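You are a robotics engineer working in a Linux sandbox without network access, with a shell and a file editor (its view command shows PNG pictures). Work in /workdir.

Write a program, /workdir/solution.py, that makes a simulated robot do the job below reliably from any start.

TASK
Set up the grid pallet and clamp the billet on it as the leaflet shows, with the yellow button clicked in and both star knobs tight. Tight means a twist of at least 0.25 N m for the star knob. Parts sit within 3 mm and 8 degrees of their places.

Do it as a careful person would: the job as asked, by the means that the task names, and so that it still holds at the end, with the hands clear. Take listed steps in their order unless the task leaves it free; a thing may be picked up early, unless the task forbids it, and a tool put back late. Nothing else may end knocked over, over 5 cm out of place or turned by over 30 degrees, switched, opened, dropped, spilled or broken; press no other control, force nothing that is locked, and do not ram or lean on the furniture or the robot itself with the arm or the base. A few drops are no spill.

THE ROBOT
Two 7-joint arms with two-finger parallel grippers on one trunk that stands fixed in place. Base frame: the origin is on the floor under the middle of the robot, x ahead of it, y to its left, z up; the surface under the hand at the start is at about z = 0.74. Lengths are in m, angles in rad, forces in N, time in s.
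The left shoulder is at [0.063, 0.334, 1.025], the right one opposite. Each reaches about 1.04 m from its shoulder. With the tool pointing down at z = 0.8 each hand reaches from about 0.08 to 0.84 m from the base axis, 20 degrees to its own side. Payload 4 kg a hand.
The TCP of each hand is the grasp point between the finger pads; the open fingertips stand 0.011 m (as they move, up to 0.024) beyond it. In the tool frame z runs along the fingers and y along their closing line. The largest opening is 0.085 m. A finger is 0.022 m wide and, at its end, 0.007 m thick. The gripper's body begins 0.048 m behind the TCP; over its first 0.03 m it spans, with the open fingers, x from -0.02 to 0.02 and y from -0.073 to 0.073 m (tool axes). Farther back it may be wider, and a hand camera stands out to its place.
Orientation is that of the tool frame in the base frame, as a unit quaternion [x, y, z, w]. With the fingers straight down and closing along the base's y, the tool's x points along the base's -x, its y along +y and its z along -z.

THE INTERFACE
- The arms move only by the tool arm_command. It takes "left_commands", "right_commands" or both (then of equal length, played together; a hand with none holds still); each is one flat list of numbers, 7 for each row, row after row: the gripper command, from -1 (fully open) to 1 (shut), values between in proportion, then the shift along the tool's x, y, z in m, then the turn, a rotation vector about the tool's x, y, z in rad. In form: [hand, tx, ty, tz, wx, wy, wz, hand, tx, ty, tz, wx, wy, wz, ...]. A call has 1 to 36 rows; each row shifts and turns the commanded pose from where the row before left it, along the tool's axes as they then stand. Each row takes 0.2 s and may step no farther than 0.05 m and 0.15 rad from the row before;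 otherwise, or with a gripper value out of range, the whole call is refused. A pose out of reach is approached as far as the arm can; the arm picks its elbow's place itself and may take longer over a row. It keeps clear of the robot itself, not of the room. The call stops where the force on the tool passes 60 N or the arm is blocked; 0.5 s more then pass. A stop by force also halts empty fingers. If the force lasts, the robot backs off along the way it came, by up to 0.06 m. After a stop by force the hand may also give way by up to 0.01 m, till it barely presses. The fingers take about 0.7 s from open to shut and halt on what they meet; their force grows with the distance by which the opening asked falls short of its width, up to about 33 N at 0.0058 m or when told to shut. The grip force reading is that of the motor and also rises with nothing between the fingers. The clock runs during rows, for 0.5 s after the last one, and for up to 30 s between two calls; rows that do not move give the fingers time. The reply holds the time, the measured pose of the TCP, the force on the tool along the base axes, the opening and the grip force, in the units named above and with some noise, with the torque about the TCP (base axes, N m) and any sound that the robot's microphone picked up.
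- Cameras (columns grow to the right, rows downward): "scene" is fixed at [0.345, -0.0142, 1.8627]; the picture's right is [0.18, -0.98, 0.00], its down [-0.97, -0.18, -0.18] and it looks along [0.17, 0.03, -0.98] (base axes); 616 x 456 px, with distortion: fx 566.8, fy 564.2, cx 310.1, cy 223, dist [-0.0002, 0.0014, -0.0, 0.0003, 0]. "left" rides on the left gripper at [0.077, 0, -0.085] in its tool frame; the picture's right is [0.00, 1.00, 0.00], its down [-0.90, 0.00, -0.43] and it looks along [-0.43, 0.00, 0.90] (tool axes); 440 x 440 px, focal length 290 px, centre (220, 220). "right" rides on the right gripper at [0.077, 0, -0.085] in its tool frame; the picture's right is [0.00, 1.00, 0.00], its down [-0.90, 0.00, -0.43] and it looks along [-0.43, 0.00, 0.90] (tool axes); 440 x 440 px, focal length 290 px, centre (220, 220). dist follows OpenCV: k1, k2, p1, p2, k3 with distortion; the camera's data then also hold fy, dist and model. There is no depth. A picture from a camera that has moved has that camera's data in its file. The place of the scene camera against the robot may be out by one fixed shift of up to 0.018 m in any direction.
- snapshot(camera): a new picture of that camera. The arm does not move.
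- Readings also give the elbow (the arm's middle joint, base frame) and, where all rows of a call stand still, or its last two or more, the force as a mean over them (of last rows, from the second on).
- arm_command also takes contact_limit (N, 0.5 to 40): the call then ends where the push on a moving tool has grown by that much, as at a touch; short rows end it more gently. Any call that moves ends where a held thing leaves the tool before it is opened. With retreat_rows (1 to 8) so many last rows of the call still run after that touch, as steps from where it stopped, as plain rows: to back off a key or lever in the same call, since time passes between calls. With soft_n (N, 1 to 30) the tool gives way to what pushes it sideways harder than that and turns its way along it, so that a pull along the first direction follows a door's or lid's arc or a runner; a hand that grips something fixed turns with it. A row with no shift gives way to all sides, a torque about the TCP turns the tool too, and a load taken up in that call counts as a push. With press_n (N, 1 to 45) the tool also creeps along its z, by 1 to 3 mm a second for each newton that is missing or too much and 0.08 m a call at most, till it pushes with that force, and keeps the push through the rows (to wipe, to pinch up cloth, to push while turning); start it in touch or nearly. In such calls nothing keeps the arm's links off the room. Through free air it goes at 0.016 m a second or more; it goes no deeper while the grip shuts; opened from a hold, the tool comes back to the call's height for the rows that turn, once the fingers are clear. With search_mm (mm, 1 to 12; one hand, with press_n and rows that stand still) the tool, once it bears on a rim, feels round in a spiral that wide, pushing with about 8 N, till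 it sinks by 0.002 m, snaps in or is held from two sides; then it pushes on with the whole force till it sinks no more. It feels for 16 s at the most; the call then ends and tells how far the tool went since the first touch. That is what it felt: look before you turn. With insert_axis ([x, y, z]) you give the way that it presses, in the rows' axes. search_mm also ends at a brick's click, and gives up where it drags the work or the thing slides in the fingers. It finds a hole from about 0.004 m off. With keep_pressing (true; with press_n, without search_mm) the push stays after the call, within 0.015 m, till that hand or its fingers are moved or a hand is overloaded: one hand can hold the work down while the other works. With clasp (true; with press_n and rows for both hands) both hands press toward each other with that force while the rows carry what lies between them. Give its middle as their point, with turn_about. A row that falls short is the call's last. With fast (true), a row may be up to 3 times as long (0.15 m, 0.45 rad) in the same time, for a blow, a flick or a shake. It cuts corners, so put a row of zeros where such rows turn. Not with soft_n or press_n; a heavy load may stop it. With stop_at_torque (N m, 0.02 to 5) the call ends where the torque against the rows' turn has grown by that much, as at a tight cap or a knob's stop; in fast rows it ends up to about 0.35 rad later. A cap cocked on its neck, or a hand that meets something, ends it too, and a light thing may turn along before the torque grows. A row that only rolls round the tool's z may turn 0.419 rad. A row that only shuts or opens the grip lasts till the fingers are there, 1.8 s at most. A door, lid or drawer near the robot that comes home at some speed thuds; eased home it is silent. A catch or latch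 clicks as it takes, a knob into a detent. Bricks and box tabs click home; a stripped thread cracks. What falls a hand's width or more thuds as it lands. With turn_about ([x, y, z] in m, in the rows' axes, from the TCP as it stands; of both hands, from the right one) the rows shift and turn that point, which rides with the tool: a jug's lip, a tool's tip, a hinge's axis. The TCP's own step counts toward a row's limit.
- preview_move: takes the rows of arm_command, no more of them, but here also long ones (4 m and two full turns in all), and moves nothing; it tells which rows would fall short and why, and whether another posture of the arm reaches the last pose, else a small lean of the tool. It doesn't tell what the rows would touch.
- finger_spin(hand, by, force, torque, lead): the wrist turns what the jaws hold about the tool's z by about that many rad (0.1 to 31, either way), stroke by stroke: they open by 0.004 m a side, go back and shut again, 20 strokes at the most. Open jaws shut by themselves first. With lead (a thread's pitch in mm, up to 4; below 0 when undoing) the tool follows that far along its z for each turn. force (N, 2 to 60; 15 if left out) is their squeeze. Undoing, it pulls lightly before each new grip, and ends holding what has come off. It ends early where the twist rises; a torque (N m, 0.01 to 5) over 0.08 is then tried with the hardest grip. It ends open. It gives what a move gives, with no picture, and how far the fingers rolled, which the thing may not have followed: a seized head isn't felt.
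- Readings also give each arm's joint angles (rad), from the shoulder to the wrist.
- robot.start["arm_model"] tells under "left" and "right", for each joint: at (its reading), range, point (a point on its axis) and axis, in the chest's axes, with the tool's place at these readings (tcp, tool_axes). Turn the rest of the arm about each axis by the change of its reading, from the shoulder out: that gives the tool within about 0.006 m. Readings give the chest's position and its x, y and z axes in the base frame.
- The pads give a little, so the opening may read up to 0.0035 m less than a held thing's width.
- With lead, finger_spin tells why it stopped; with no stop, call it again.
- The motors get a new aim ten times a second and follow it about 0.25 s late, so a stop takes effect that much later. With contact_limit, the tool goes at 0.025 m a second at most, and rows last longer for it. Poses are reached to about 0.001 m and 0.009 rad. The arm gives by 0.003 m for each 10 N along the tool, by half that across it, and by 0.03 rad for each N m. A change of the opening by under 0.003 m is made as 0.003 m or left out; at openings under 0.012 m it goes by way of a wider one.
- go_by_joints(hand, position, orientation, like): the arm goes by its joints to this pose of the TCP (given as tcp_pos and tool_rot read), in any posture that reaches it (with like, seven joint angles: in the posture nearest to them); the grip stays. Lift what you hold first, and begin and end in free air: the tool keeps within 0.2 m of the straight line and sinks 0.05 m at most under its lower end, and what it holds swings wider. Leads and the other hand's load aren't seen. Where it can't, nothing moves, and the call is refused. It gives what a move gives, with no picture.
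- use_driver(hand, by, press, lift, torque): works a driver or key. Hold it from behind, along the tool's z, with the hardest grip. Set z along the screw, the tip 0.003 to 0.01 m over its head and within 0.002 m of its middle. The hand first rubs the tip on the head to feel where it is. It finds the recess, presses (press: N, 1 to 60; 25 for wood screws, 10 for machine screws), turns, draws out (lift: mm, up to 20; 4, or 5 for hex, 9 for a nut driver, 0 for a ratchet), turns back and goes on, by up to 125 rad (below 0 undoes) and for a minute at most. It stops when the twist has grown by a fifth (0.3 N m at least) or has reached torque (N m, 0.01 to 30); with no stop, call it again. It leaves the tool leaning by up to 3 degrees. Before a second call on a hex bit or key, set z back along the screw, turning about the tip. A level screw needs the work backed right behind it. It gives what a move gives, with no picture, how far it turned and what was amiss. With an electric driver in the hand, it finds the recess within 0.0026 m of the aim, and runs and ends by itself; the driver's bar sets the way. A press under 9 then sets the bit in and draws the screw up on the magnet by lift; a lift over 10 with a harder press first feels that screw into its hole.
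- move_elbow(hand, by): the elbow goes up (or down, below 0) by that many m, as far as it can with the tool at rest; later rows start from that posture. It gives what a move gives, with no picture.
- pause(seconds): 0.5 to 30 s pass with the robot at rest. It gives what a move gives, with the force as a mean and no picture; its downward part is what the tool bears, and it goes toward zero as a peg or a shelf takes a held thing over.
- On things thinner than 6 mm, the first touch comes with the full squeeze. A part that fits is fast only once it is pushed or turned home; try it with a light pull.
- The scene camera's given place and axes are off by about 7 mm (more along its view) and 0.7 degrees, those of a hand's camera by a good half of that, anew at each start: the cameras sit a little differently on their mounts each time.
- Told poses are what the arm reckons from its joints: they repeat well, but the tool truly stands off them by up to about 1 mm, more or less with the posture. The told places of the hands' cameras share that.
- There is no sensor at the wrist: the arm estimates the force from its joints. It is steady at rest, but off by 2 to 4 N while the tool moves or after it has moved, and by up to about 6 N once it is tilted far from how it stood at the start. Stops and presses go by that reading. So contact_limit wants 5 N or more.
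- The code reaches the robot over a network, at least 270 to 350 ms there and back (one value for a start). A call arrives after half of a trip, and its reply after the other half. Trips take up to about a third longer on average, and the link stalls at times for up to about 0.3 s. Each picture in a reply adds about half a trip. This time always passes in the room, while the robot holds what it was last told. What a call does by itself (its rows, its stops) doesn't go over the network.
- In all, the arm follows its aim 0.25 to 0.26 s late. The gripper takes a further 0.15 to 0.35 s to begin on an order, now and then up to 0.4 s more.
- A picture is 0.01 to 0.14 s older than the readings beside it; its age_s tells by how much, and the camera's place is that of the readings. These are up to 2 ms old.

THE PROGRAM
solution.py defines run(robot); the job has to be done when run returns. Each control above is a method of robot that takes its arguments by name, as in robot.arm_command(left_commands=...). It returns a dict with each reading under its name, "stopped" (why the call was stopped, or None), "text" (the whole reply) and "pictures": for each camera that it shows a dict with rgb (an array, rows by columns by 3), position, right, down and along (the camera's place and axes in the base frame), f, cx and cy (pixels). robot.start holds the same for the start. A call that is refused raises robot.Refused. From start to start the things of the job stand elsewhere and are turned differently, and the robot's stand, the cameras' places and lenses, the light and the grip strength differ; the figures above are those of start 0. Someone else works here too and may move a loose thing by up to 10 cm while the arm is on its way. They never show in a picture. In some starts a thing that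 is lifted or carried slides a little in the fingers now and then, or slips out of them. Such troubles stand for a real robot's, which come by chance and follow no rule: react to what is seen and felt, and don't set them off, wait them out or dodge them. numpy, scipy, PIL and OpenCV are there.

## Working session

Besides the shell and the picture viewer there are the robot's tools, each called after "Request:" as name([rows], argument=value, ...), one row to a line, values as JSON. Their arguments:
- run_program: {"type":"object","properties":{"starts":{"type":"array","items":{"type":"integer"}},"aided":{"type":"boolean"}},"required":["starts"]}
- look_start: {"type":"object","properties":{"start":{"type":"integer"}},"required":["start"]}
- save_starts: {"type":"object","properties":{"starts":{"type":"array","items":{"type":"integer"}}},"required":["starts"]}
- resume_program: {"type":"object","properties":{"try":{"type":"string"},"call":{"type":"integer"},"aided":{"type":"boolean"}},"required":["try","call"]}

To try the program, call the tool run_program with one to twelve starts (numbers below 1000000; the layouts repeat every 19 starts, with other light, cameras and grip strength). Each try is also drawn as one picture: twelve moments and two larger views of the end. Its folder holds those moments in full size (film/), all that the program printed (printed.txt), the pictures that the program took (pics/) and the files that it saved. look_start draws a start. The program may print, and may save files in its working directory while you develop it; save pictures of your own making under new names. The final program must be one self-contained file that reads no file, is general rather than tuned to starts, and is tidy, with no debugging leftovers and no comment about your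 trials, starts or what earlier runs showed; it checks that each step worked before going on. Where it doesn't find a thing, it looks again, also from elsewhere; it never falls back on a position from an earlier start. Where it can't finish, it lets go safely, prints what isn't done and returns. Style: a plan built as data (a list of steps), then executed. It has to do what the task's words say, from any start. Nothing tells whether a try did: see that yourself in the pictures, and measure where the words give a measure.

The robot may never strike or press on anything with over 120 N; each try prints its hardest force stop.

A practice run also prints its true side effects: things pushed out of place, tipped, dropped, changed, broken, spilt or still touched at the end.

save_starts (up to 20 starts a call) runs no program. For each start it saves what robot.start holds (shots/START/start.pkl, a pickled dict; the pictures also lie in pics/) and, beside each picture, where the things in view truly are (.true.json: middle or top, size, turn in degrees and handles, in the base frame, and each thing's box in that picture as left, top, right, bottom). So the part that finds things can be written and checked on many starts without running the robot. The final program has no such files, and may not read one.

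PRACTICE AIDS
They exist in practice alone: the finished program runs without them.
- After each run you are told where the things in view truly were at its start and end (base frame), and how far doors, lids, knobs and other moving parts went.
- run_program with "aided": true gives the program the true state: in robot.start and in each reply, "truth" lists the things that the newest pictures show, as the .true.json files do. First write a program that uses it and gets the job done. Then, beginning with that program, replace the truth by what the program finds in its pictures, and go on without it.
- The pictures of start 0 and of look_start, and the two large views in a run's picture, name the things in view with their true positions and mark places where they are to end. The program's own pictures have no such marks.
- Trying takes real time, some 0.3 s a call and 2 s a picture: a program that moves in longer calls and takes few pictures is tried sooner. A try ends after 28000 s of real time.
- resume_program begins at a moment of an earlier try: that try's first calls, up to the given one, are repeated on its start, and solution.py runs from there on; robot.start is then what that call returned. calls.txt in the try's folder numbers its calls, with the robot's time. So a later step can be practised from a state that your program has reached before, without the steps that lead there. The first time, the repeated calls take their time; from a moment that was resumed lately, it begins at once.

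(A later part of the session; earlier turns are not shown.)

```bash
cd /workdir; cat src/c_view3.py src/d_reach.py
```

```text
# ---------------------------------------------------------------- the parts

PITCH, PEG, PALLET_HEIGHT = 30, 11, 25
GRID = {column + str(row + 1): np.array([(index - 3) * PITCH, (row - 2) * PITCH])
        for index, column in enumerate("ABCDEFG") for row in range(5)}
STUDS = ("B3", "F3")
UPRIGHT, FLIPPED, LYING = (0, 0), (0, 180), (0, 90)
# Ways to pinch a part: which of its solids, along which axis, and at what extra cost.
ENDWISE, ACROSS, FLATWISE = ([0], 0, 0.0), ([0], 1, 0.0), ([0], 2, 0.5)
PEG_HANDLES = (ACROSS, ([1], 1, 1.0), ([0, 1], 2, 1.0))


@dataclass(eq=False)
class Kind:
    """A sort of thing. Its frame has z up as it is mounted, and the origin on its seat."""
    name: str
    shape: Shape
    count: int = 1
    rests: tuple = ()       # the turns (degrees about x, y) in which it can lie
    symmetry: int = 1       # how many turns about z look alike; 0 for round things
    spot: tuple = ()        # its paint, height and half width (mm) as seen from afar
    handles: tuple = (ACROSS,)
    steady_rests: tuple = (UPRIGHT, LYING)

    def rest_poses(self, x, y, floor, rests=None, steps=None):
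        steps = steps or 12 * int(np.ceil(self.shape.radius / 0.02).clip(1, 6))
        poses = []
        for rest in rests or self.rests:
            turns = np.arange(steps) * 2 * np.pi / steps
            if sum(rest) % 180 == 0:
                turns = turns[:steps // self.symmetry] if self.symmetry else [0.0]
            tilt = rot(np.radians([*rest, 0]))
            poses += [resting(self.shape, rot(Z * turn) @ tilt, x, y, floor) for turn in turns]
        return poses


def pegged(radius, height, paint, chamfer=0.0, peg_paint=STEEL):
    return Shape([rod(radius, 0, height, paint, (0, chamfer)), rod(4.8, -PEG, 0, peg_paint, (1.5, 0))])


def star(z):
    angles = np.arange(48) * np.pi / 24
    radii = 17.5 + 1.5 * np.cos(6 * angles)
    return np.c_[radii * np.cos(angles), radii * np.sin(angles), np.full(48, z)]


def extruded(profile, half_width, paint, spacing=2.5):
    return loft([[(x, y, z) for x, z in profile] for y in (half_width, -half_width)], paint, spacing)


def rack(half_length, half_width, holes):
    return Shape([block((-half_length, half_length), (-half_width, half_width), (0, 22), METAL, 5)],
                 [hole(5.5, 22, BRIGHT, x, y) for x, y in holes])


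PALLET = Kind("pallet", Shape(
    [block((-112.2, 112.2), (-82.2, 82.2), (-PALLET_HEIGHT, 0), METAL, 6),
     block((-112, 112), (-85, -82.2), (-PALLET_HEIGHT, 0), RED, 6)]
    + [rod(4, 0, 70, STEEL, (0, 0), *GRID[name]) for name in STUDS],
    [hole(5.1, 0, BRIGHT, *GRID[name]) for name in GRID if name not in STUDS]),
    1, [UPRIGHT], 1, (BRIGHT, 25, 90))
LEAFLET = Kind("leaflet", Shape([extruded([(0, 4), (1, 4), (162, 283), (161, 283)], 210, STEEL, 8),
                                 rod(1, 0, 4, STEEL)]),
               1, [UPRIGHT], 1, (BRIGHT, 100, 120))
BIG_RACK = Kind("big rack", rack(70, 46, [(x, y) for x in (-48, 0, 48) for y in (-24, 24)]),
                2, [UPRIGHT], 2, (BRIGHT, 24, 45))
SMALL_RACK = Kind("small rack", rack(50, 30, [(-30, 6), (30, 6)]), 1, [UPRIGHT], 1, (BRIGHT, 24, 45))
BILLET = Kind("billet", Shape([block((-51.4, 51.4), (-29, 29), (0, 23.5), METAL, 4)]),
              1, [UPRIGHT, (90, 0)], 2, (BRIGHT, 24, 45), (ACROSS, FLATWISE), [UPRIGHT])
JAW = Kind("side jaw", Shape(
    [block((-41.7, 41.7), (-9.6, 19.6), (0.3, 27.7), GREEN), block((-40, 40), (19.6, 23), (14, 27), STEEL)]
    + [rod(4.8, -PEG, 0.3, STEEL, (1.5, 0), x) for x in (-PITCH, PITCH)]),
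    1, [(-78, 0), (-34, 0), (90, 0), (180, 0), UPRIGHT], 1, (GREEN, 18, 30),
    (ENDWISE, FLATWISE), [(-78, 0), (-34, 0), (90, 0), (180, 0), UPRIGHT])
KNOB = Kind("star knob", Shape([loft([star(7), star(21.5)], RED, inset=1.5), rod(10, 0, 7, STEEL)],
                               [hole(4.3, 21.5, BRIGHT)]), 2, [UPRIGHT, FLIPPED, LYING], 6, (RED, 18, 18))
PIN = Kind("stop pin", pegged(7.75, 30, BLUE, 0.8), 3, [UPRIGHT, LYING, FLIPPED], 0, (BLUE, 24, 10), PEG_HANDLES)
PAD = Kind("rest pad", pegged(9.0, 12, BRASS, 1.0), 4, [UPRIGHT, LYING, (0, 68), FLIPPED], 0, (YELLOW, 15, 10), PEG_HANDLES)
BUTTON = Kind("button", pegged(9.8, 14.8, YELLOW, 1.0, YELLOW), 1, [UPRIGHT, LYING, (0, 65), FLIPPED], 0, (YELLOW, 15, 10), PEG_HANDLES)
STRAP = Kind("strap clamp", Shape([extruded([(-42, 0), (34, 0), (34, 6), (21.5, 13.5), (-42, 13.5)], 12, BLACK)],
                                  [hole(4.9, 13.5, BRIGHT), hole(4.9, 0, BRIGHT, facing=-1)]),
             2, [UPRIGHT, FLIPPED, (90, 0), (-90, 0)], 1, (BLACK, 15, 16), (ENDWISE, ACROSS, FLATWISE), [UPRIGHT, (90, 0), (-90, 0)])
POST = Kind("heel post", pegged(8.8, 36, BLACK, 0.8), 2, [UPRIGHT, LYING, FLIPPED], 0, (BLACK, 15, 16), PEG_HANDLES)
WASHER = Kind("washer", Shape([rod(10.8, 0, 8.6, METAL)], [hole(4.7, 8.6, BRIGHT), hole(4.7, 0, BRIGHT, facing=-1)]),
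              2, [UPRIGHT, LYING], 0, (BLACK, 8.6, 4))

# The room that things on the pallet may take up, and the room under the leaning leaflet.
HEADROOM = Kind("headroom", Shape([block((-125, 125), (-100, 100), (0, 92), BRIGHT, 50)]))
NOOK = Kind("nook", Shape([extruded([(0, 0), (162, 0), (162, 283)], 210, BRIGHT, 50)]))

# They are searched for in this order, so that no kind takes the place of a larger look-alike.
FLAT_TOPS = (PALLET, BIG_RACK, SMALL_RACK, BILLET)
KINDS = (PALLET, LEAFLET, BIG_RACK, SMALL_RACK, BILLET, JAW, KNOB, PIN, BUTTON, PAD, STRAP, POST, WASHER)


@dataclass(eq=False)
class Thing:
    kind: Kind
    pose: np.ndarray
    support: float = 1.0
    steps: tuple = ()       # those of the plan that are done with it

    @property
    def shape(self):
        return self.kind.shape

    @property
    def centre(self):
        return apply(self.pose, self.shape.centre)

    @property
    def corners(self):
        return apply(self.pose, self.shape.corners)

    @property
    def top(self):
        return apply(self.pose, self.shape.solids[0].corners)[:, 2].max()

    def holds(self, points, margin):
        """Whether any of the points lies in it, or within the margin of it."""
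        local = apply(inv(self.pose), points)
        return any(((local @ solid.core[:, :3].T + solid.core[:, 3]).max(-1) < margin).any()
                   for solid in self.shape.solids)


# ---------------------------------------------------------------- finding things

MAP_STEP = 2 * MM
MAP = np.stack(np.meshgrid(np.arange(0.18, 1.0, MAP_STEP), np.arange(-0.72, 0.62, MAP_STEP), [TABLE_Z],
                           indexing="ij"), -1)[:, :, 0].astype(np.float32)
FOUND, SURE = 0.5, 0.64
DEBUG = 0  #DEV


def spots(kind, views, known):
    """Places where the views show a spot of the kind's paint and size that no known thing explains."""
    paint, height, size = kind.spot
    see_through = () if kind in (*FLAT_TOPS, LEAFLET, WASHER) else FLAT_TOPS
    total, count = np.zeros((2, *MAP.shape[:2]), np.float32)
    for view in views:
        explained = np.zeros((view.size, view.size), np.uint8)
        for thing in known:
            for solid in thing.shape.solids if thing.kind not in see_through else ():
                view.cover(explained, apply(thing.pose, solid.corners))
        pixels = view.pixels(apply(inv(view.camera) @ flat(0, 0, height * MM), MAP)).astype(np.float32)
        grey = view.sample(GREY, pixels)
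        if paint.channel == GREY:
            value = paint.sign * np.log(grey).clip(-0.8, 0 if see_through else 0.6)
        else:
            value = view.sample(paint.channel, pixels) / (grey + 0.3)
        usable = np.isfinite(value) & (cv2.remap(explained, pixels, None, cv2.INTER_NEAREST) == 0)
        total += np.where(usable, value, 0)
        count += usable
    mean, seen = total / np.maximum(count, 1), (count > 0).astype(np.float32)

    def average(width):
        sigma = width * MM / MAP_STEP
        return cv2.GaussianBlur(mean, (0, 0), sigma) / (cv2.GaussianBlur(seen, (0, 0), sigma) + 0.2)

    strength = average(size / 2) - (average(1.4 * size) if size < 20 else 0)
    peaks = (strength > 0.04) & (strength == cv2.dilate(strength, np.ones((7, 7))))
    return MAP[peaks][np.argsort(-strength[peaks])] + Z * height * MM


def next_spot(kind, views, known, tried, spacing):
    """The strongest spot on the table that lies apart from those tried, or None."""
    for point in spots(kind, views, known):
        offset = point - known[0].centre if known else np.zeros(3)
        if -0.29 < offset[0] < 0.45 and abs(offset[1]) < 0.59:
            if all(norm(point - old) > spacing for old in tried):
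                return point
    return None


def best_views(point, views):
    """The views that show a point, the closest and most central first."""
    def awkwardness(view):
        local = apply(inv(view.camera), point)
        return norm(local) ** 3 / local[2] ** 2
    return sorted((view for view in views if view.shows(point)), key=awkwardness)[:6]


def recognise(kind, point, views, known, radius=None):
    """The thing of this kind that best explains the views near a point, on the table or on something."""
    if kind is not LEAFLET:
        views = best_views(point, views)
    radius = radius or 0.55 * kind.shape.radius + 0.006
    under = [thing for thing in known if kind not in FLAT_TOPS and thing.kind in (*FLAT_TOPS, STRAP, WASHER)
             and thing.holds(np.r_[point[:2], thing.top - 2 * MM], 0.02)]
    floors = {TABLE_Z} | {round(thing.top - sunk * MM, 3) for thing in under for sunk in (0, PEG)}
    best = Match(flat(*point), 0.0, -np.inf)
    for floor in sorted(floors, key=lambda floor: abs(floor - TABLE_Z)):
        if views and floor >= TABLE_Z and best.support < SURE:
            poses = [pose for pose in kind.rest_poses(*point[:2], floor) if kind is not LEAFLET or pose[0, 0] > 0.9]
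            match = search(kind.shape, poses, views, radius, known)
            if 0.35 < match.support < FOUND and len(views) > 1:
                leaning = fit(kind.shape, match.pose, views, FREE, others=known)
                match = leaning if leaning.support > match.support + 0.12 else match
            centre = apply(match.pose, kind.shape.solids[0].corners.mean(0))
            if DEBUG: print(kind.name,point,floor,len(views),centre,round(match.pose[2,2],2),round(match.support,2),round(match.evidence))  #DEV
            if match.evidence > best.evidence and not any(other.holds(centre, 0.002) for other in known):
                best = match
    return Thing(kind, best.pose, best.support)


def find_missing(kind, views, known):
    """Adds to the known things those of a kind that are lacking and that the views show."""
    lacking = kind.count - sum(thing.kind is kind for thing in known)
    tried, found = [], []
    while len(tried) < 3 * lacking + 10 and sum(thing.support > SURE for thing in found) < lacking:
        point = next_spot(kind, views, known + found, tried, 0.008)
        if point is None:
            break
        tried.append(point)
        thing = recognise(kind, point, views, known + found)
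        if thing.support > FOUND:
            found.append(thing)
    known += sorted(found, key=lambda thing: -thing.support)[:lacking]


# ---------------------------------------------------------------- reach and clearance

SHOULDER = {"left": np.array([0.06, 0.33, 1.025]), "right": np.array([0.06, -0.33, 1.025])}
JOINT_SIGNS = {"left": np.array([-1, 1, 1, 1, 1, 1, 1]), "right": np.array([1, 1, -1, 1, -1, 1, -1])}
UPPER_ARM, FOREARM, WRIST_TO_TCP = 0.4208, 0.3143, 0.3095
# For each joint: the lowest angle in use, the easy range, and the highest angle in use.
JOINT_RANGES = np.array([[-1.5, -1.1, 1.1, 1.5], [-1.0, -0.5, 1.6, 2.0], [-1.0, -0.5, 0.5, 1.0],
                         [0.28, 0.75, 2.15, 2.45], [-1.9, -1.1, 1.1, 1.9], [0.25, 0.55, 1.65, 1.95],
                         [-2.8, -2.0, 2.0, 2.8]]).T


def posture(hand, tools):
    """The joint angles for poses of the tool, with the elbow on top."""
    wrist = tools[..., :3, 3] - WRIST_TO_TCP * tools[..., :3, 2] - SHOULDER[hand]
    span = norm(wrist, axis=-1)
    swing = np.arctan2(wrist[..., 1], wrist[..., 0])
    bend = np.arccos(((span ** 2 - UPPER_ARM ** 2 - FOREARM ** 2) / (2 * UPPER_ARM * FOREARM)).clip(-1, 1))
    slope = np.arccos(wrist[..., 2] / span) + np.arctan2(UPPER_ARM * np.sin(bend), FOREARM + UPPER_ARM * np.cos(bend))
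    side = np.stack([-np.sin(swing), np.cos(swing), 0 * swing], -1)
    along = np.stack([np.sin(slope) * np.cos(swing), np.sin(slope) * np.sin(swing), np.cos(slope)], -1)
    relative = np.stack([np.cross(side, along), side, along], -2) @ tools[..., :3, :3]
    return np.stack([swing, slope - bend, 0 * swing, bend, np.arctan2(relative[..., 1, 2], relative[..., 0, 2]),
                     np.arccos(relative[..., 2, 2].clip(-1, 1)),
                     np.arctan2(-relative[..., 2, 1], relative[..., 2, 0])], -1)


def strain(angles):
    """0 for an easy posture, rising toward the ends of the joints' ranges and infinite beyond."""
    lowest, low, high, highest = JOINT_RANGES
    excess = np.maximum((low - angles) / (low - lowest), (angles - high) / (highest - high)).clip(0)
    return np.where(excess.max(-1) > 1, np.inf, (excess ** 2).sum(-1))


@cache
def hand_points(*openings):
    """Points all over the hand at these openings (mm), in the tool frame."""
    points = []
    for opening in openings:
        for index, corners in enumerate(gripper(opening * MM)):
            sides = corners[[4, 2, 1]] - corners[0]
            counts = np.ceil(norm(sides, axis=1) / MM / (7 if index < PIECES_IN_VIEW else 11)).astype(int)
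            grid = np.indices(counts + 1).reshape(3, -1).T / counts
            points.append(corners[0] + grid[((grid == 0) | (grid == 1)).any(1)] @ sides)
    return np.unique(np.concatenate(points), axis=0)


def pinch_points(width):
    """The points of the hand while it closes on a thing of that width."""
    return hand_points(round(width / MM), round(opening_for(width) / MM))


class Relief:
    """The height of all that stands on the table in cells of 1 mm, each thing widened by each of the margins."""
    CORNER, CELLS = np.array([0.1, -0.8]), np.array([1000, 1500])
    MARGINS = (2, 4, 7, 14)

    def __init__(self, things, floor=TABLE_Z):
        self.things, self.floor = things, floor
        self.leaflet = next((thing for thing in things if thing.kind is LEAFLET), None)
        height = np.full(self.CELLS, floor, np.float32)
        for thing in things:
            for solid in thing.shape.solids:
                corners = apply(thing.pose, solid.corners)
                outline = cv2.convexHull(self.cells(corners)[:, ::-1].astype(np.int32))
                mask = cv2.fillConvexPoly(np.zeros(self.CELLS, np.uint8), outline, 1)
                if thing.kind is LEAFLET:
                    cv2.polylines(mask, [outline], True, 1, 8)
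                    corners = corners + 0.03 * Z
                cells = np.nonzero(mask)
                roofs = np.array([plane for plane in hull_planes(corners) if plane[2] > 0.2])
                places = self.CORNER + np.transpose(cells) * MM
                top = (-(places @ roofs[:, :2].T + roofs[:, 3]) / roofs[:, 2]).min(1)
                height[cells] = np.maximum(height[cells], top.clip(None, corners[:, 2].max()))
        self.heights = np.stack([cv2.dilate(height, cv2.getStructuringElement(cv2.MORPH_ELLIPSE, (2 * margin + 1,) * 2))
                                 for margin in self.MARGINS])

    def cells(self, points):
        return ((points[..., :2] - self.CORNER) / MM + 0.5).astype(int).clip(0, self.CELLS - 1)

    def gaps(self, poses, points):
        """For each pose and margin, the least height of the points over the relief."""
        gaps, heights = np.zeros((len(poses), len(self.MARGINS))), self.heights.reshape(len(self.MARGINS), -1)
        poses, points = np.float32(poses), np.float32(np.r_[points.T, np.ones((1, len(points)))])
        batch = 1 + 30000 // points.shape[1]
        for first in range(0, len(poses), batch):
            x, y, z = np.moveaxis(poses[first:first + batch, :3] @ points, 1, 0)
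            row, column = (((along - np.float32(corner)) / MM + 0.5).clip(0, count - 1).astype(int)
                           for along, corner, count in zip((x, y), self.CORNER, self.CELLS))
            gaps[first:first + batch] = (z - heights.take(row * self.CELLS[1] + column, axis=1)).min(-1).T
        return gaps

    def overhangs(self, points, margin):
        """Whether the leaflet hangs over any of the points."""
        return bool(self.leaflet) and Thing(NOOK, self.leaflet.pose).holds(points, margin)

    def crowding(self, tools, width):
        """What it costs to have the hand there, round a thing of that width; infinite where there is no room."""
        if self.overhangs(tools[:, :3, 3], 0.02):
            beneath = Relief([thing for thing in self.things if thing is not self.leaflet], self.floor + 3 * MM)
            costs = beneath.crowding(tools, width)
            way_in = np.concatenate([pinch_points(width)[::3] - Z * back for back in np.arange(0, 0.12, 0.015)])
            for index in np.flatnonzero(np.isfinite(costs)):
                near, hit = (self.leaflet.holds(apply(tools[index], way_in), margin) for margin in (12 * MM, 6 * MM))
                costs[index] += np.inf if hit else near
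            return costs
        gaps = self.gaps(tools, pinch_points(width)[::13])
        hopeful = gaps[:, 0] >= 1.5 * MM
        gaps[hopeful] = self.gaps(tools[hopeful], pinch_points(width))
        tight = ((3 * MM - gaps[:, :3]) / (1.5 * MM)).clip(0, 1)
        blind = self.gaps(tools, np.linspace(0.25, 0.9, 16)[:, None] * CAMERA[:3, 3])[:, 1] < 0
        return np.where(gaps[:, 0] < 1.5 * MM, np.inf, tight @ [0.3, 0.8, 0.3] + 0.6 * blind)


def opening_for(width):
    return min(width + 8 * MM, FULL_OPENING)
```

```bash
cd /workdir; cat src/d_route.py
```

```text
# ---------------------------------------------------------------- grips and hops

HOP_COST = 3.0


class Grips(NamedTuple):
    poses: np.ndarray       # of the tool, in the part's frame
    widths: np.ndarray
    costs: np.ndarray


def pinches(shape, body, axis, signs, angles):
    """The grips on a body of a shape that close along an axis: from all round it, with all parts of the pads."""
    closing, reach = np.eye(3)[axis], body[:, axis]
    faces = [body[abs(reach - end) < 0.1 * MM] + closing * (np.ptp(reach) / 2 + reach.min() - end)
             for end in (reach.min(), reach.max())]
    low, high = np.maximum(*(face.min(0) for face in faces)), np.minimum(*(face.max(0) for face in faces))
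    contact = np.stack(np.meshgrid(*(np.linspace(a, b, 1 + round(abs(b - a) / MM)) for a, b in zip(low, high))), -1).reshape(-1, 3)
    width = np.ptp(reach) + 0.5 * MM
    tip = fingertip(width)
    for sign, angle in product(signs, angles):
        approach = rot(closing * angle) @ (-Z if axis < 2 else X)
        rotation = np.array([np.cross(sign * closing, approach), sign * closing, approach]).T
        spread = np.ptp(contact @ approach)
        for aside, depth in product(np.arange(-8, 9, 4) * MM, np.arange(5.5 * MM, spread + 7 * MM, MM + spread / 10)):
            pose = frame(rotation, (low + high) / 2 + rotation @ [aside, 0, depth - spread / 2 - tip])
            x, _, z = apply(inv(pose), contact).T
            held = np.c_[x, z][(abs(x) < 9.5 * MM) & (z < tip - MM) & (z > tip - 30 * MM)]
            x, y, z = apply(inv(pose), shape.edges[:, :3]).T
            in_the_way = ((z < -0.065) | (z < tip - 0.044) & (abs(x) < 0.022)
                          | (abs(y) > width / 2) & (abs(x) < 0.0125) & (z < tip + 1.5 * MM))
            if len(held) >= 5 and not in_the_way.any():
                middle = held.mean(0)
                lever = norm(held - middle, axis=1).mean()
                off_centre = norm(middle - apply(inv(pose), shape.solids[0].corners.mean(0))[::2])
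                yield pose, width, 0.5 * (2.5 * MM / lever) ** 2 + 0.3 * (middle[0] / (8 * MM)) ** 2 + (off_centre / (15 * MM)) ** 2


@cache
def grips_of(kind):
    grips = []
    for solids, axis, cost in kind.handles:
        body = np.concatenate([kind.shape.solids[index].corners for index in solids])
        signs = (1, -1) if kind.symmetry == 1 or axis == 2 else (1,)
        angles = np.arange(1 if axis == 2 and not kind.symmetry else 36) * np.pi / 18
        grips += [(pose, width, own + cost) for pose, width, own in pinches(kind.shape, body, axis, signs, angles)]
    return Grips(*map(np.array, zip(*grips)))


def spins_of(kind):
    count = kind.symmetry or 36
    return np.array([flat(0, 0, 0, 2 * np.pi * index / count) for index in range(count)])


def alike(tools, tool):
    """Which poses of the tool are much like that one, but for their height."""
    apart = tools - tool
    return (norm(apart[:, :3, :3], axis=(1, 2)) < 0.6) & (norm(apart[:, :2, 3], axis=1) < 0.02)


class Station:
    """A pose in which a part is picked up or put down, and what each hand's grips cost there.

    The costs leave out the things around until it is checked. Where the fingers lack room, the part
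    may be let go a drop above it. Shunned are poses of the tool that have failed.
    """

    def __init__(self, kind, pose, shunned, cost=0.0, drop=0.0, most_roll=0.16):
        self.grips, self.cost, self.checked = grips_of(kind), cost, False
        poses, drops = zip(*product(pose @ spins_of(kind), sorted({0.0, drop})))
        tools = np.array(poses)[None] @ self.grips.poses[:, None]
        tools[..., 2, 3] += drops
        tilts, rolls = np.arccos(-tools[..., 2, 2].clip(-1, 1)), abs(tools[..., 2, 1])
        options = np.nonzero((tilts < 1.15) & (rolls < most_roll))
        self.grip, self.tools, self.poses, self.drops = options[0], tools[options], np.array(poses)[options[1]], np.array(drops)[options[1]]
        common = 1.2 * tilts[options] ** 2 + 10 * rolls[options] + 0.6 * (-self.tools[:, 2, 0]).clip(0) + 0.9 * (self.drops > 0) + 150 * self.drops
        for old in shunned:
            common += 2 * alike(self.tools, old)
        self.costs = common + np.array([
            np.maximum(*(strain(posture(hand, flat(0, 0, rise) @ self.tools)) for rise in (0, 0.07))) for hand in HANDS])
        self.tabulate(0.7)

    def tabulate(self, doubt):
        """The least cost of putting down and of picking up, for each hand and grip."""
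        tables = np.full((2, len(HANDS), len(self.grips.widths)), np.inf)
        for table, costs in zip(tables, (self.costs, np.where(self.drops > 0, np.inf, self.costs))):
            for row, values in zip(table, costs):
                np.minimum.at(row, self.grip, values + doubt)
        self.putting, self.picking = tables.reshape(2, -1)

    def check(self, relief):
        widths = self.grips.widths[self.grip]
        for width in set(widths):
            some = (widths == width) & np.isfinite(self.costs).any(0)
            self.costs[:, some] += relief.crowding(self.tools[some], width)
        self.checked = True
        self.tabulate(0)

    def best(self, hand_index, grip):
        """Of the part's like poses here, the one that suits a grip best, and the drop."""
        index = np.where(self.grip == grip, self.costs[hand_index], np.inf).argmin()
        return self.poses[index], self.drops[index]


@dataclass
class Hop:
    hand: str
    grip: np.ndarray        # the tool's pose in the part's frame
    width: float
    source: np.ndarray      # the part's poses
    target: np.ndarray
    drop: float
    last: bool
    cost: float             # of all hops up to the goal


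def first_hop(source, goal, stops, relief, most=4):
    """The first hop of the cheapest way from source to goal, or None."""
    stations, grips = [source, goal, *stops], source.grips
    while True:
        putting = np.array([station.putting + station.cost for station in stations])
        picking = np.array([station.picking for station in stations]) + np.tile(grips.costs, len(HANDS)) + HOP_COST
        to_go, ways = np.where(np.arange(len(stations)) == 1, 0, np.inf), {1: []}
        for _ in range(most):
            onward = putting + to_go[:, None]
            totals = picking + onward.min(0)
            choices = totals.argmin(1)
            targets = onward.argmin(0)[choices]
            ways |= {index: [(choices[index], targets[index])] + ways[targets[index]]
                     for index in np.flatnonzero(totals.min(1) < to_go)}
            to_go = np.minimum(to_go, totals.min(1))
        if 0 not in ways:
            return None
        unchecked = [station for station in (source, *(stations[index] for _, index in ways[0])) if not station.checked]
        if not unchecked:
            break
        unchecked[0].check(relief)
    (hand_index, grip), target = divmod(ways[0][0][0], len(grips.widths)), stations[ways[0][0][1]]
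    return Hop(HANDS[hand_index], grips.poses[grip], grips.widths[grip], source.best(hand_index, grip)[0],
               *target.best(hand_index, grip), target is goal, to_go[0])


def free_places(kind, pallet, relief):
    """Well-spread places on the table with room for a part and the fingers."""
    room = cv2.distanceTransform((relief.heights[0] <= TABLE_Z + MM).astype(np.uint8), cv2.DIST_L2, 3) * MM
    places = MAP[::8, ::8].reshape(-1, 3)
    offsets = places - pallet.centre
    places = places[(offsets[:, 0] > -0.2) & (offsets[:, 0] < 0.15) & (abs(offsets[:, 1]) < 0.4) & (places[:, 0] > 0.3)]
    room = room[tuple(relief.cells(places).T)] - kind.shape.radius
    chosen = []
    for index in np.argsort(-room.clip(None, 0.07) + 0.03 * norm(places - pallet.centre, axis=1)):
        if room[index] > 0.015 and all(norm(places[index] - place) > 0.13 for place in chosen):
            chosen.append(places[index])
    return chosen[:10]


def stops_for(kind, pallet, relief, shunned):
    """The stations where a part may be put down on its way, to be gripped anew."""
    return [Station(kind, pose, shunned, 1 - pose[2, 2] + norm(place - pallet.centre), 8 * MM * (kind.symmetry == 0 and pose[2, 2] < 0.5))
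            for place in free_places(kind, pallet, relief)
            for pose in kind.rest_poses(*place[:2], TABLE_Z, kind.steady_rests, 12)]
```

```bash
cd /workdir; cat src/e_arm.py
```

```text
# ---------------------------------------------------------------- the arms

MAX_ROWS = 36
CLEARANCE = 0.016
THREAD_PITCH = 1.25
PARK = {"left": frame(tool_rotation(0.4, 0.1), (0.42, 0.56, 1.04)),
        "right": frame(tool_rotation(-0.4, 0.1), (0.42, -0.56, 1.04))}


class Mishap(Exception):
    """Something didn't go as planned; the job can go on after a fresh look."""

    def __init__(self, what, tool=None):
        super().__init__(what)
        self.tool = tool        # the pose of the tool that is to blame, if any


def raised(pose, height):
    return shifted(pose, Z * height)


def at_height(pose, height):
    return raised(pose, height - pose[2, 3])


def is_near(a, b, distance, angle):
    return norm(a[:3, 3] - b[:3, 3]) < distance and norm(rotvec(a[:3, :3].T @ b[:3, :3])) < angle


def between(a, b, share):
    move = inv(a) @ b
    return a @ frame(rot(share * rotvec(move[:3, :3])), share * move[:3, 3])


def aimed(point, yaw, tilt, distance):
    """The tool's pose that has the point in the middle of its camera's picture."""
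    tool = frame(tool_rotation(yaw, tilt), point)
    return shifted(tool, -tool[:3, :3] @ apply(CAMERA, Z * distance))


def paths_between(start, end):
    """Ways from one pose to another: the yaw goes round either way, and the hand may straighten or draw in."""
    a, b = (np.r_[pose[:3, 3], tool_angles(pose[:3, :3])] for pose in (start, end))
    turn = wrap(b[3] - a[3])
    for yaw, straighten, draw_in in product((turn, turn - 2 * np.pi * np.sign(turn)), (0, 1), (0, 0.1, 0.2)):
        b[3] = a[3] + yaw
        count = int(max(norm(b[:3] - a[:3]) / 0.02, norm(b[3:] - a[3:]) / 0.07)
                    + 6 * straighten + 60 * draw_in) // 2 * 2 + 2
        share = np.linspace(0, 1, count + 1)[:, None]
        points = a + (b - a) * share
        bulge = np.sin(np.pi * share)
        points[:, 4:] *= 1 - straighten * bulge
        points[:, :1] -= draw_in * bulge
        yield np.array([frame(tool_rotation(*point[3:]), point[:3]) for point in points])


class Arm:
    def __init__(self, robot, hand):
        self.robot, self.hand, self.reply = robot, hand, robot.start
        self.aim = self.pose                    # the commanded pose; friction keeps the tool a little off it
        self.opening = FULL_OPENING
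        # Where the camera is said to be in the tool frame, and how far it is found to be off.
        self.lens = apply(inv(self.pose), np.array(robot.start["pictures"][hand]["position"]))
        self.mount = np.zeros(6)
        self.snapped = False
        self.load, self.held = None, None       # the thing in the fingers, and its pose in the tool frame

    def reading(self, name):
        return np.array(self.reply[f"{self.hand}_{name}"])

    @property
    def pose(self):
        return frame(Rotation.from_quat(self.reading("tool_rot")).as_matrix(), self.reading("tcp_pos"))

    @property
    def width(self):
        return float(self.reading("width"))

    @property
    def joints(self):
        return self.reading("joint angles") * JOINT_SIGNS[self.hand]

    @property
    def points(self):
        """Points all over the hand and its load, in the tool frame."""
        points = hand_points(round(self.width / MM), round((self.width if self.load else self.opening) / MM))[::3]
        return np.r_[points, apply(self.held, self.load.shape.edges[:, :3])] if self.load else points

    def check_load(self):
        if self.load:
            self.load.pose = self.pose @ self.held
            if self.width < 4 * MM or "left the tool" in (self.reply["stopped"] or ""):
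                raise Mishap(f"the {self.load.kind.name} slipped out of the fingers")

    def call(self, control, **arguments):
        try:
            self.reply = getattr(self.robot, control)(**arguments)
        except self.robot.Refused as refusal:
            raise Mishap(f"{control} was refused: {refusal}") from refusal
        self.snapped |= "heard: snap" in self.reply["text"]

    def send(self, track, **options):
        """Plays the rows that lead through a track of poses; tells why the call was stopped, if it was."""
        track = [self.aim, *track]
        moves = [inv(a) @ b for a, b in zip(track, track[1:])]
        rows = [[1 - 2 * self.opening / FULL_OPENING, *move[:3, 3], *rotvec(move[:3, :3])] for move in moves]
        self.call("arm_command", **{f"{self.hand}_commands": np.round(rows, 7).ravel().tolist()}, **options)
        log_move(self, track[-1], len(rows), options)  #DEV
        pose, stopped = self.pose, self.reply["stopped"]
        if "on the row's line" in self.reply["text"]:
            self.aim = min((between(a, b, share) for a, b in zip(track, track[1:]) for share in np.linspace(0, 1, 21)),
                           key=lambda aim: norm((aim - pose)[:3, 3]))
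        elif stopped or "press_n" in options or not is_near(pose, track[-1], 0.004, 0.04):
            self.aim = pose
        else:
            self.aim = shifted(track[-1], 0.6 * (track[-1] is not track[0]) * (pose - track[-1])[:3, 3])
        self.check_load()
        return stopped

    def follow(self, poses, step=0.049, **options):
        """Moves through the poses in straight lines; tells why it stopped short, if it did."""
        track = []
        for a, b in zip([self.aim, *poses], poses):
            move = inv(a) @ b
            count = int(max(norm(move[:3, 3]) / step, norm(rotvec(move[:3, :3])) / 0.145)) + 1
            track += [between(a, b, (row + 1) / count) for row in range(count)]
        while track:
            gap = inv(self.aim) @ track[0]
            if not is_near(gap, np.eye(4), 0.0499, 0.149):
                track.insert(0, between(self.aim, track[0], 0.5))
                continue
            rows, track = track[:MAX_ROWS], track[MAX_ROWS:]
            if stopped := self.send(rows, **options):
                return stopped
        return None

    def feel(self, poses, step=0.005, force=7):
        """Moves gently; tells whether it touched something on the way."""
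        return bool(self.follow(poses, step, contact_limit=force))

    def feel_to(self, height, step=0.005, force=7):
        """Moves gently up or down to a height; tells whether it touched something on the way."""
        return self.feel([at_height(self.aim, height)], step, force)

    def home_in(self, goal, tolerance=0.5 * MM):
        """Takes up what friction leaves between the tool and a goal that it has gone to."""
        for _ in range(5):
            if norm((self.pose - goal)[:2, 3]) > tolerance:
                self.follow([goal])

    def feel_round(self):
        """Pushes straight down and feels for a hole nearby."""
        self.send([self.aim] * 3, press_n=8, search_mm=3, insert_axis=(-self.aim[2, :3]).tolist())

    def spin(self, torque):
        """Screws down what is between the fingers; gives how far they rolled, and the twist that held them."""
        self.call("finger_spin", hand=self.hand, by=31, force=20, torque=torque, lead=THREAD_PITCH)
        self.aim, self.opening = self.pose, self.width
        log_move(self, self.aim, 0, {"spin": self.reply["fingers rolled"]})  #DEV
        rolled, stopped = float(self.reply["fingers rolled"]), self.reply["stopped"]
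        if not stopped:
            return rolled, 0.0
        if "torque asked for" in stopped:
            return rolled, torque
        if reached := re.search(r"([\d.]+) N m", stopped):
            return rolled, float(reached[1])
        raise Mishap(f"the turning stopped: {stopped}")

    def set_opening(self, opening):
        self.opening = opening
        self.send([self.aim])

    def look(self):
        view = View(self.robot.snapshot(camera=self.hand)["pictures"][self.hand], self.lens, self.mount, self.width)
        log_view(self, view)  #DEV
        return view

    def straighten(self):
        """Brings the elbow back on top, from where it drifts as the arm moves."""
        if abs(self.joints[2]) > 0.45:
            self.call("move_elbow", hand=self.hand, by=0.3)
            log("elbow", self.joints)  #DEV

    def backed_out(self, pose, relief):
        """The pose itself or, if the leaflet hangs over it, one so far back along the fingers that it doesn't."""
        points = self.points
        for margin in (3 * MM, *[25 * MM] * 20):
            if not relief.overhangs(apply(pose, points), margin):
                break
            pose = pose @ flat(0, 0, -0.01)
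        return pose

    def clear_above(self, pose, relief):
        """The lowest pose over this one in which hand and load are clear of everything."""
        pose = self.backed_out(pose, relief)
        return raised(pose, max(0, CLEARANCE - relief.gaps(pose[None], self.points)[0, -1]))

    def way_down(self, pose, relief):
        """The poses that lead down to one that the hand is clear above."""
        entry = self.backed_out(pose, relief)
        return [at_height(entry, self.aim[2, 3]), entry] + [pose] * (entry is not pose)

    def way_up(self, relief):
        """The poses that lead up till the hand is clear."""
        outside = self.backed_out(self.aim, relief)
        return [outside] * (outside is not self.aim) + [self.clear_above(outside, relief)]

    def rise(self, relief, force=12):
        """Goes up gently till it is clear; tells whether something held it back."""
        way = self.way_up(relief)
        return self.feel(way, force=force) and self.pose[2, 3] < way[-1][2, 3] - 3 * MM

    def travel(self, goal, relief):
        """Goes to a clear pose, as low as the relief allows and within the arm's reach."""
        self.straighten()
        best, least, points = None, np.inf, self.points
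        for path in paths_between(self.aim, goal):
            if len(path) / 20 >= least:
                continue
            needed = path[:, 2, 3] + CLEARANCE - relief.gaps(path, points)[:, -1]
            apart = abs(np.subtract.outer(*[np.arange(len(path))] * 2))
            lifts = ((needed - 0.008 * (apart - 1).clip(0)).max(1) - path[:, 2, 3]).clip(0)
            path[:, 2, 3] += lifts
            angles = np.unwrap(posture(self.hand, path), axis=0)
            angles[:, 6] += 2 * np.pi * np.round((self.joints[6] - angles[0, 6]) / (2 * np.pi))
            strains = np.minimum(strain(angles), 20)
            cost = len(path) / 20 + 4 * lifts.mean() + strains.mean() + strains[len(path) // 4:].max() / 2
            if cost < least:
                best, least = (path, lifts), cost
        path, lifts = best
        log("travel", len(path), least, lifts.max())  #DEV
        poses = [path[0]] * 2 * int(lifts[0] > 0.003) + list(path[2::2]) + [path[-1]] * int(lifts[-1] > MM) + [goal] * 2
        stopped = self.follow(poses)
        if not stopped and is_near(self.aim, goal, 0.04, 0.2) and not is_near(self.aim, goal, 0.004, 0.04):
            self.straighten()
            stopped = self.follow([goal], 0.01)
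        if stopped or not is_near(self.pose, goal, 0.004, 0.04):
            raise Mishap(f"the {self.hand} hand didn't get there: {stopped or 'it fell short'}", goal)
```

```bash
cd /workdir; sed -n 1,300p src/f_job.py
```

```text
# ---------------------------------------------------------------- the plan

@dataclass(eq=False)
class Step:
    action: str                 # the method of Job that does it
    kind: Kind
    place: str
    seat: np.ndarray = None     # the part's final pose on the pallet
    way: tuple = ((0, 0, PEG + 2.5),)       # its last stretch, as offsets from the seat (mm)
    proud: float = 0.0          # how far above its seat it may stay for now (mm)
    drop: float = 0.0           # how far it may slide down by itself where the fingers lack room (mm)

    def __str__(self):
        return f"{self.action} the {self.kind.name} on {self.place}"


def on_grid(action, kind, name, height=0.0, yaw=0.0, **options):
    return Step(action, kind, name, flat(*GRID[name] * MM, height * MM, yaw), **options)


PLAN = [
    *(on_grid("mount", PAD, name, drop=4) for name in ("C3", "E3", "C2", "E2")),
    *(on_grid("mount", PIN, name) for name in ("B2", "C4", "E4")),
    *(on_grid("mount", POST, name) for name in ("A3", "G3")),
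    on_grid("mount", BUTTON, "G5", proud=4, drop=4),
    on_grid("click", BUTTON, "G5"),
    Step("inspect", PALLET, "the table"),
    Step("mount", BILLET, "the pads", flat(-0.3 * MM, -7 * MM, 12 * MM),
         ((1.3, -3.5, 61), (2.3, -3.5, 1.5), (0, -0.5, 1.5))),
    Step("mount", JAW, "C1 and E1", flat(0, -60 * MM, 0), ((0, -3, 26), (0, -3, PEG + 2.5), (0, 0, PEG + 2.5))),
    Step("inspect", BILLET, "the pads"),
    *(on_grid("mount", STRAP, name, 35.5, yaw, way=((0, 0, 37),)) for name, yaw in zip(STUDS, (0, np.pi))),
    *(on_grid("mount", WASHER, name, 50, way=((0, 0, 22.5),), drop=8) for name in STUDS),
    *(on_grid("mount", KNOB, name, 59.5, way=((0, 0, 13),), proud=6) for name in STUDS),
    *(on_grid("tighten", KNOB, name, 59.5) for name in STUDS),
]
ATTEMPTS = 12
TORQUE, TIGHT = 0.45, 0.33       # N m: what the knobs are turned with, and what they must hold


# ---------------------------------------------------------------- keeping track of the table

SURVEY = {"right": (-0.08, -0.3, -0.52), "left": (0.42, 0.22, 0.02)}
ON_TABLE = np.diag([0.005, 0.005, 0.002, 0.005, 0.005, 0.1])
AT_REST = np.diag([0.01, 0.01, 0.002, 0.015, 0.015, 0.3])
IN_HAND = np.diag([0.0012, 0.0008, 0.0008, 0.01, 0.04, 0.01])


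class Bench:
    """The two arms, and what their cameras have found on the table."""

    def __init__(self, robot):
        self.robot = robot
        self.arms = {hand: Arm(robot, hand) for hand in HANDS}
        self.arm = self.arms["right"]       # the one at work
        self.things = []
        self.lost = []          # kinds of which a thing has gone, and where it was last
        self.shunned = []       # poses of the tool that have failed

    @property
    def pallet(self):
        return self.things[0]

    def besides(self, thing):
        return [other for other in self.things if other is not thing]

    def lacking(self, kind):
        return kind.count - sum(thing.kind is kind for thing in self.things)

    def lose(self, thing):
        self.things.remove(thing)
        self.lost.append((thing.kind, thing.centre))

    def shyness(self, tools):
        return sum(2 * alike(tools, old) for old in self.shunned)

    def relief(self, wary=False):
        """What the arm at work has to keep clear of; if wary, also all that may have got onto the pallet."""
        unknown = [Thing(HEADROOM, self.pallet.pose)] if wary and self.things else []
        return Relief(self.besides(self.arm.load) + unknown, TABLE_Z + (0.05 if wary else 0.03))

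    def park(self):
        if not is_near(self.arm.aim, PARK[self.arm.hand], 0.03, 0.2):
            self.arm.travel(PARK[self.arm.hand], self.relief(wary=True))

    def take_arm(self, hand):
        """Puts that hand to work, once the other one is out of its way."""
        if hand != self.arm.hand:
            self.park()
        self.arm = self.arms[hand]
        return self.arm

    def look_at(self, point, yaw, tilt, distance, relief):
        """A view of a point from the free and easy pose that is most like the one asked for."""
        arm = self.arm
        options = np.array(list(product(np.arange(-12, 12) * np.pi / 12, np.arange(-2, 5) * 0.2, (0, 0.05, 0.12))))
        tools = np.array([aimed(point, yaw + turn, tilt + lean, distance + back) for turn, lean, back in options])
        costs = strain(posture(arm.hand, tools)) + abs(options) @ [1, 2, 6] + self.shyness(tools)
        points, leaflet, around = arm.points, relief.leaflet, point + 0.012 * np.array([X, -X, Y, -Y])
        for index in np.argsort(costs)[:np.isfinite(costs).sum()]:
            screened = leaflet and hidden(around, (tools[index] @ CAMERA)[:3, 3], leaflet.shape, leaflet.pose).sum() > 1
            if not screened and relief.gaps(tools[[index]], points)[0, -1] > CLEARANCE:
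                arm.travel(tools[index], relief)
                return arm.look()
        raise Mishap(f"the {arm.hand} hand can't look at {point.round(2)}")

    def look_round(self, point, distance, hand=None):
        """Views of a point from three sides."""
        arm = self.take_arm(hand or HANDS[int(point[1] < 0)])
        arm.opening = FULL_OPENING
        ahead = np.arctan2(*(point - SHOULDER[arm.hand])[1::-1])
        views, relief = [], self.relief(wary=True)
        for turn, tilt in ((1.4, 0.2), (0, 0.6), (-1.4, 0.2)):
            with suppress(Mishap):
                views.append(self.look_at(point, ahead + turn, tilt, distance, relief))
        return views

    def survey(self, yaw=0.0, height=1.16, rows=((0.5, 0.3), (0.7, 0.42))):
        """Views of the whole table."""
        views, relief = [], self.relief(wary=True)
        for hand, ys in SURVEY.items():
            arm = self.take_arm(hand)
            arm.opening = FULL_OPENING
            for (x, tilt), order in zip(rows, (1, -1, 1)):
                for y in ys[::order]:
                    with suppress(Mishap):
                        arm.travel(aimed(np.array([x, y, height]), yaw, tilt, 0), relief)
                    views.append(arm.look())
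        return views

    def find_pallet(self, views):
        """Finds the pallet anew; what is mounted on it goes along."""
        found = []
        find_missing(PALLET, views, found)
        if found and self.things:
            self.move_pallet(found[0].pose)
        self.things = self.things or found
        return bool(found)

    def move_pallet(self, pose):
        move = pose @ inv(self.pallet.pose)
        for thing in self.things:
            if thing.steps or thing is self.pallet:
                thing.pose = move @ thing.pose

    def take_stock(self):
        """Calibrates both cameras on the fingers and the pallet, and finds everything."""
        views = self.survey()
        for arm in self.arms.values():
            fit_mount([view for view in views if view.mount is arm.mount])
        if not self.find_pallet(views):
            views += self.survey(0.4, 1.1, ((0.42, 0.2), (0.62, 0.2)))
            if not self.find_pallet(views):
                raise Mishap("the pallet isn't to be seen")
        find_missing(LEAFLET, views, self.things)
        views += self.look_round(self.pallet.centre, 0.27)
        for arm in sorted(self.arms.values(), key=lambda arm: arm.mount is views[-1].mount):
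            own = [view for view in views if view.mount is arm.mount]
            log("fingers", arm.hand, arm.mount * 1000)  #DEV
            self.pallet.pose = fit(PALLET.shape, self.pallet.pose, own, ON_TABLE, (6, 4, 3, 2, 1.5),
                                   mount=arm.mount, fingers=view_of_fingers(own)).pose
            log("calibrated", arm.hand, arm.mount * 1000, self.pallet.pose[:3, 3] * 1000)  #DEV
        del self.things[1:]
        for kind in KINDS:
            find_missing(kind, views, self.things)
        log_things(self.things)  #DEV
        for kind in KINDS:
            self.look_closer(kind, views)

    def look_closer(self, kind, views, most=3):
        """Goes to the spots that may be a lacking thing of this kind."""
        visited = []
        while self.lacking(kind) and len(visited) < most:
            point = next_spot(kind, views, self.things, visited, 0.05)
            if point is None:
                break
            visited.append(point)
            close = self.look_round(point, 0.16 + 1.5 * kind.shape.radius)
            find_missing(kind, close, self.things)
            log("closer", kind.name, point, "lacking", self.lacking(kind), [v.index for v in close])  #DEV

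    def search_for(self, kind, point=None):
        """Looks for a lacking thing where it was last, then all over the table, then from other sides."""
        lacking = self.lacking(kind)
        rounds = [self.survey, partial(self.survey, 0.5, 1.05, ((0.38, 0.2), (0.55, 0.2), (0.72, 0.3)))]
        if point is not None:
            rounds.insert(0, partial(self.look_round, np.r_[point[:2], TABLE_Z], 0.3))
        for look in rounds if lacking else ():
            views = look()
            find_missing(kind, views, self.things)
            if self.lacking(kind) == lacking:
                self.look_closer(kind, views)
            log("search", kind.name, point, "lacking", self.lacking(kind), [v.index for v in views])  #DEV
            if self.lacking(kind) < lacking:
                log_things(self.things[-1:])  #DEV
                return True
        return False

    def refit_pallet(self, views):
        """Fits the pallet to the view that shows it best, and brings the other views in line with that one."""
        matches = [fit(PALLET.shape, self.pallet.pose, [view], ON_TABLE, (10, 7, 5, 3, 2, 1.5), self.things[1:]) for view in views]
        best = max(matches, key=lambda match: match.evidence)
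        log_fit("pallet", PALLET, self.pallet.pose, best, [views[[m is best for m in matches].index(True)]])  #DEV
        if best.support < FOUND:
            self.lost.append((PALLET, self.pallet.centre))
            raise Mishap("the pallet isn't where it was")
        self.move_pallet(best.pose)
        for view, match in zip(views, matches):
            if match.support > FOUND:
                view.told = best.pose @ inv(match.pose) @ view.told

    def refit_load(self, view):
        """Measures where the held part sits in the fingers; it may have slid down."""
        arm = self.arm
        thing, pose, others = arm.load, view.tool @ arm.held, self.besides(arm.load)
        freedom = IN_HAND @ np.kron(np.eye(2), view.tool[:3, :3].T)
        match = fit(thing.shape, pose, [view], freedom, (5, 4, 3, 2, 1.5), others)
        if match.support < 0.55 or not is_near(match.pose, pose, 1.8 * MM, 0.06):
            log_fit("held first", thing.kind, pose, match, [view], view.tool)  #DEV
            freedom = np.r_[freedom, [[0, 0, 0.005, 0, 0, 0]], 4 * freedom[4:5]]
            slid = [fit(thing.shape, raised(pose, -slide), [view], freedom, (6, 4, 3, 2, 1.5), others)
                    for slide in (0.001, 0.004, 0.007, 0.01)]
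            match = max(match, *slid, key=lambda other: other.support)
        log_fit("held", thing.kind, pose, match, [view], view.tool)  #DEV
        if match.support > 0.4:
            thing.pose, arm.held = match.pose, inv(view.tool) @ match.pose


# ---------------------------------------------------------------- doing the steps

class Job(Bench):
    @property
    def pending(self):
        return [step for step in PLAN if not any(step in thing.steps for thing in self.things)]

    def resting_pose(self, step, like):
        """The pose of a part that has just been put in the step's seat."""
        return like_pose(step.kind, self.pallet.pose @ raised(step.seat, step.proud * MM), like)

    def sits(self, step, pose, tolerance):
        """Whether a part in this pose is where the step wants it."""
        error = inv(self.pallet.pose @ step.seat) @ pose
        turn = wrap(yaw_of(error) * step.kind.symmetry) / step.kind.symmetry if step.kind.symmetry in (1, 2) else 0
        height = error[2, 3] - np.clip(error[2, 3], -1.5 * MM, step.proud * MM)
        return norm([*error[:2, 3], height]) < tolerance and error[2, 2] > np.cos(0.1) and abs(turn) < 0.11

    def part_at(self, step):
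        """The part that is in the step's seat, or on its way down into it."""
        step = next(other for other in PLAN if other.kind is step.kind and other.place == step.place)
        return next((thing for thing in self.things if thing.kind is step.kind and self.sits(step, thing.pose, 2 * MM)), None)

    def loose(self, kind):
        """The parts of a kind to choose from; one that lies astray on the pallet comes first."""
        loose = [thing for thing in self.things if thing.kind is kind and not thing.steps]
        strays = [thing for thing in loose if self.pallet.holds(np.r_[thing.centre[:2], TABLE_Z + 0.01], 0)]
        return strays[:1] or loose

    def plan(self, step):
        """The loose part that is easiest to bring to the step's place and its first hop, or None."""
        kind, plans = step.kind, []
        goal = Station(kind, self.pallet.pose @ raised(step.seat, step.proud * MM * (kind is KNOB)), self.shunned,
                       drop=step.drop * MM)
        reliefs = {thing: Relief(self.besides(thing), min(TABLE_Z, thing.corners[:, 2].min()))
                   for thing in self.loose(kind)}
        stops = []
        for most_roll, good_enough in ((0.16, 2 * HOP_COST + 1), (0.16, np.inf), (0.7, np.inf)):
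            sources = {thing: Station(kind, thing.pose, self.shunned, np.inf, 0, most_roll) for thing in reliefs}
            for thing in sorted(sources, key=lambda thing: (sources[thing].picking + goal.putting).min()):
                hop = first_hop(sources[thing], goal, stops, reliefs[thing])
                plans += [(thing, hop)] if hop else []
                if hop and hop.cost < HOP_COST + 1.2:
                    break
            if any(hop.cost < good_enough for _, hop in plans):
                return min(plans, key=lambda plan: plan[1].cost)
            stops = stops or stops_for(kind, self.pallet, Relief(self.things), self.shunned)
        return None

    def sight(self, thing, views):
        """Measures a thing anew in close views."""
        others = self.besides(thing)
        matches = [fit(thing.shape, thing.pose, views, AT_REST, others=others)]
        for radius in (0.008, 0.02):
            seen = recognise(thing.kind, thing.centre, views, others, radius)
            matches.append(fit(thing.shape, seen.pose, views, AT_REST, others=others))
            match = max(matches, key=lambda match: match.evidence)
            if match.support > 0.55:
                break
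        log_fit("sight", thing.kind, thing.pose, match, views)  #DEV
        if match.support < 0.42:
            self.lose(thing)
            raise Mishap(f"the {thing.kind.name} isn't where it was")
        thing.pose = match.pose

    def pick_up(self, thing, hop):
        arm, relief, planned = self.arm, self.relief(), hop.source @ hop.grip
        yaw, tilt, _ = tool_angles(planned[:3, :3])
        arm.opening = opening_for(hop.width)
        views = [self.look_at(thing.centre, yaw, 0.05 if tilt > 0.25 else 0.45, 0.17 + thing.shape.radius, relief)]
```

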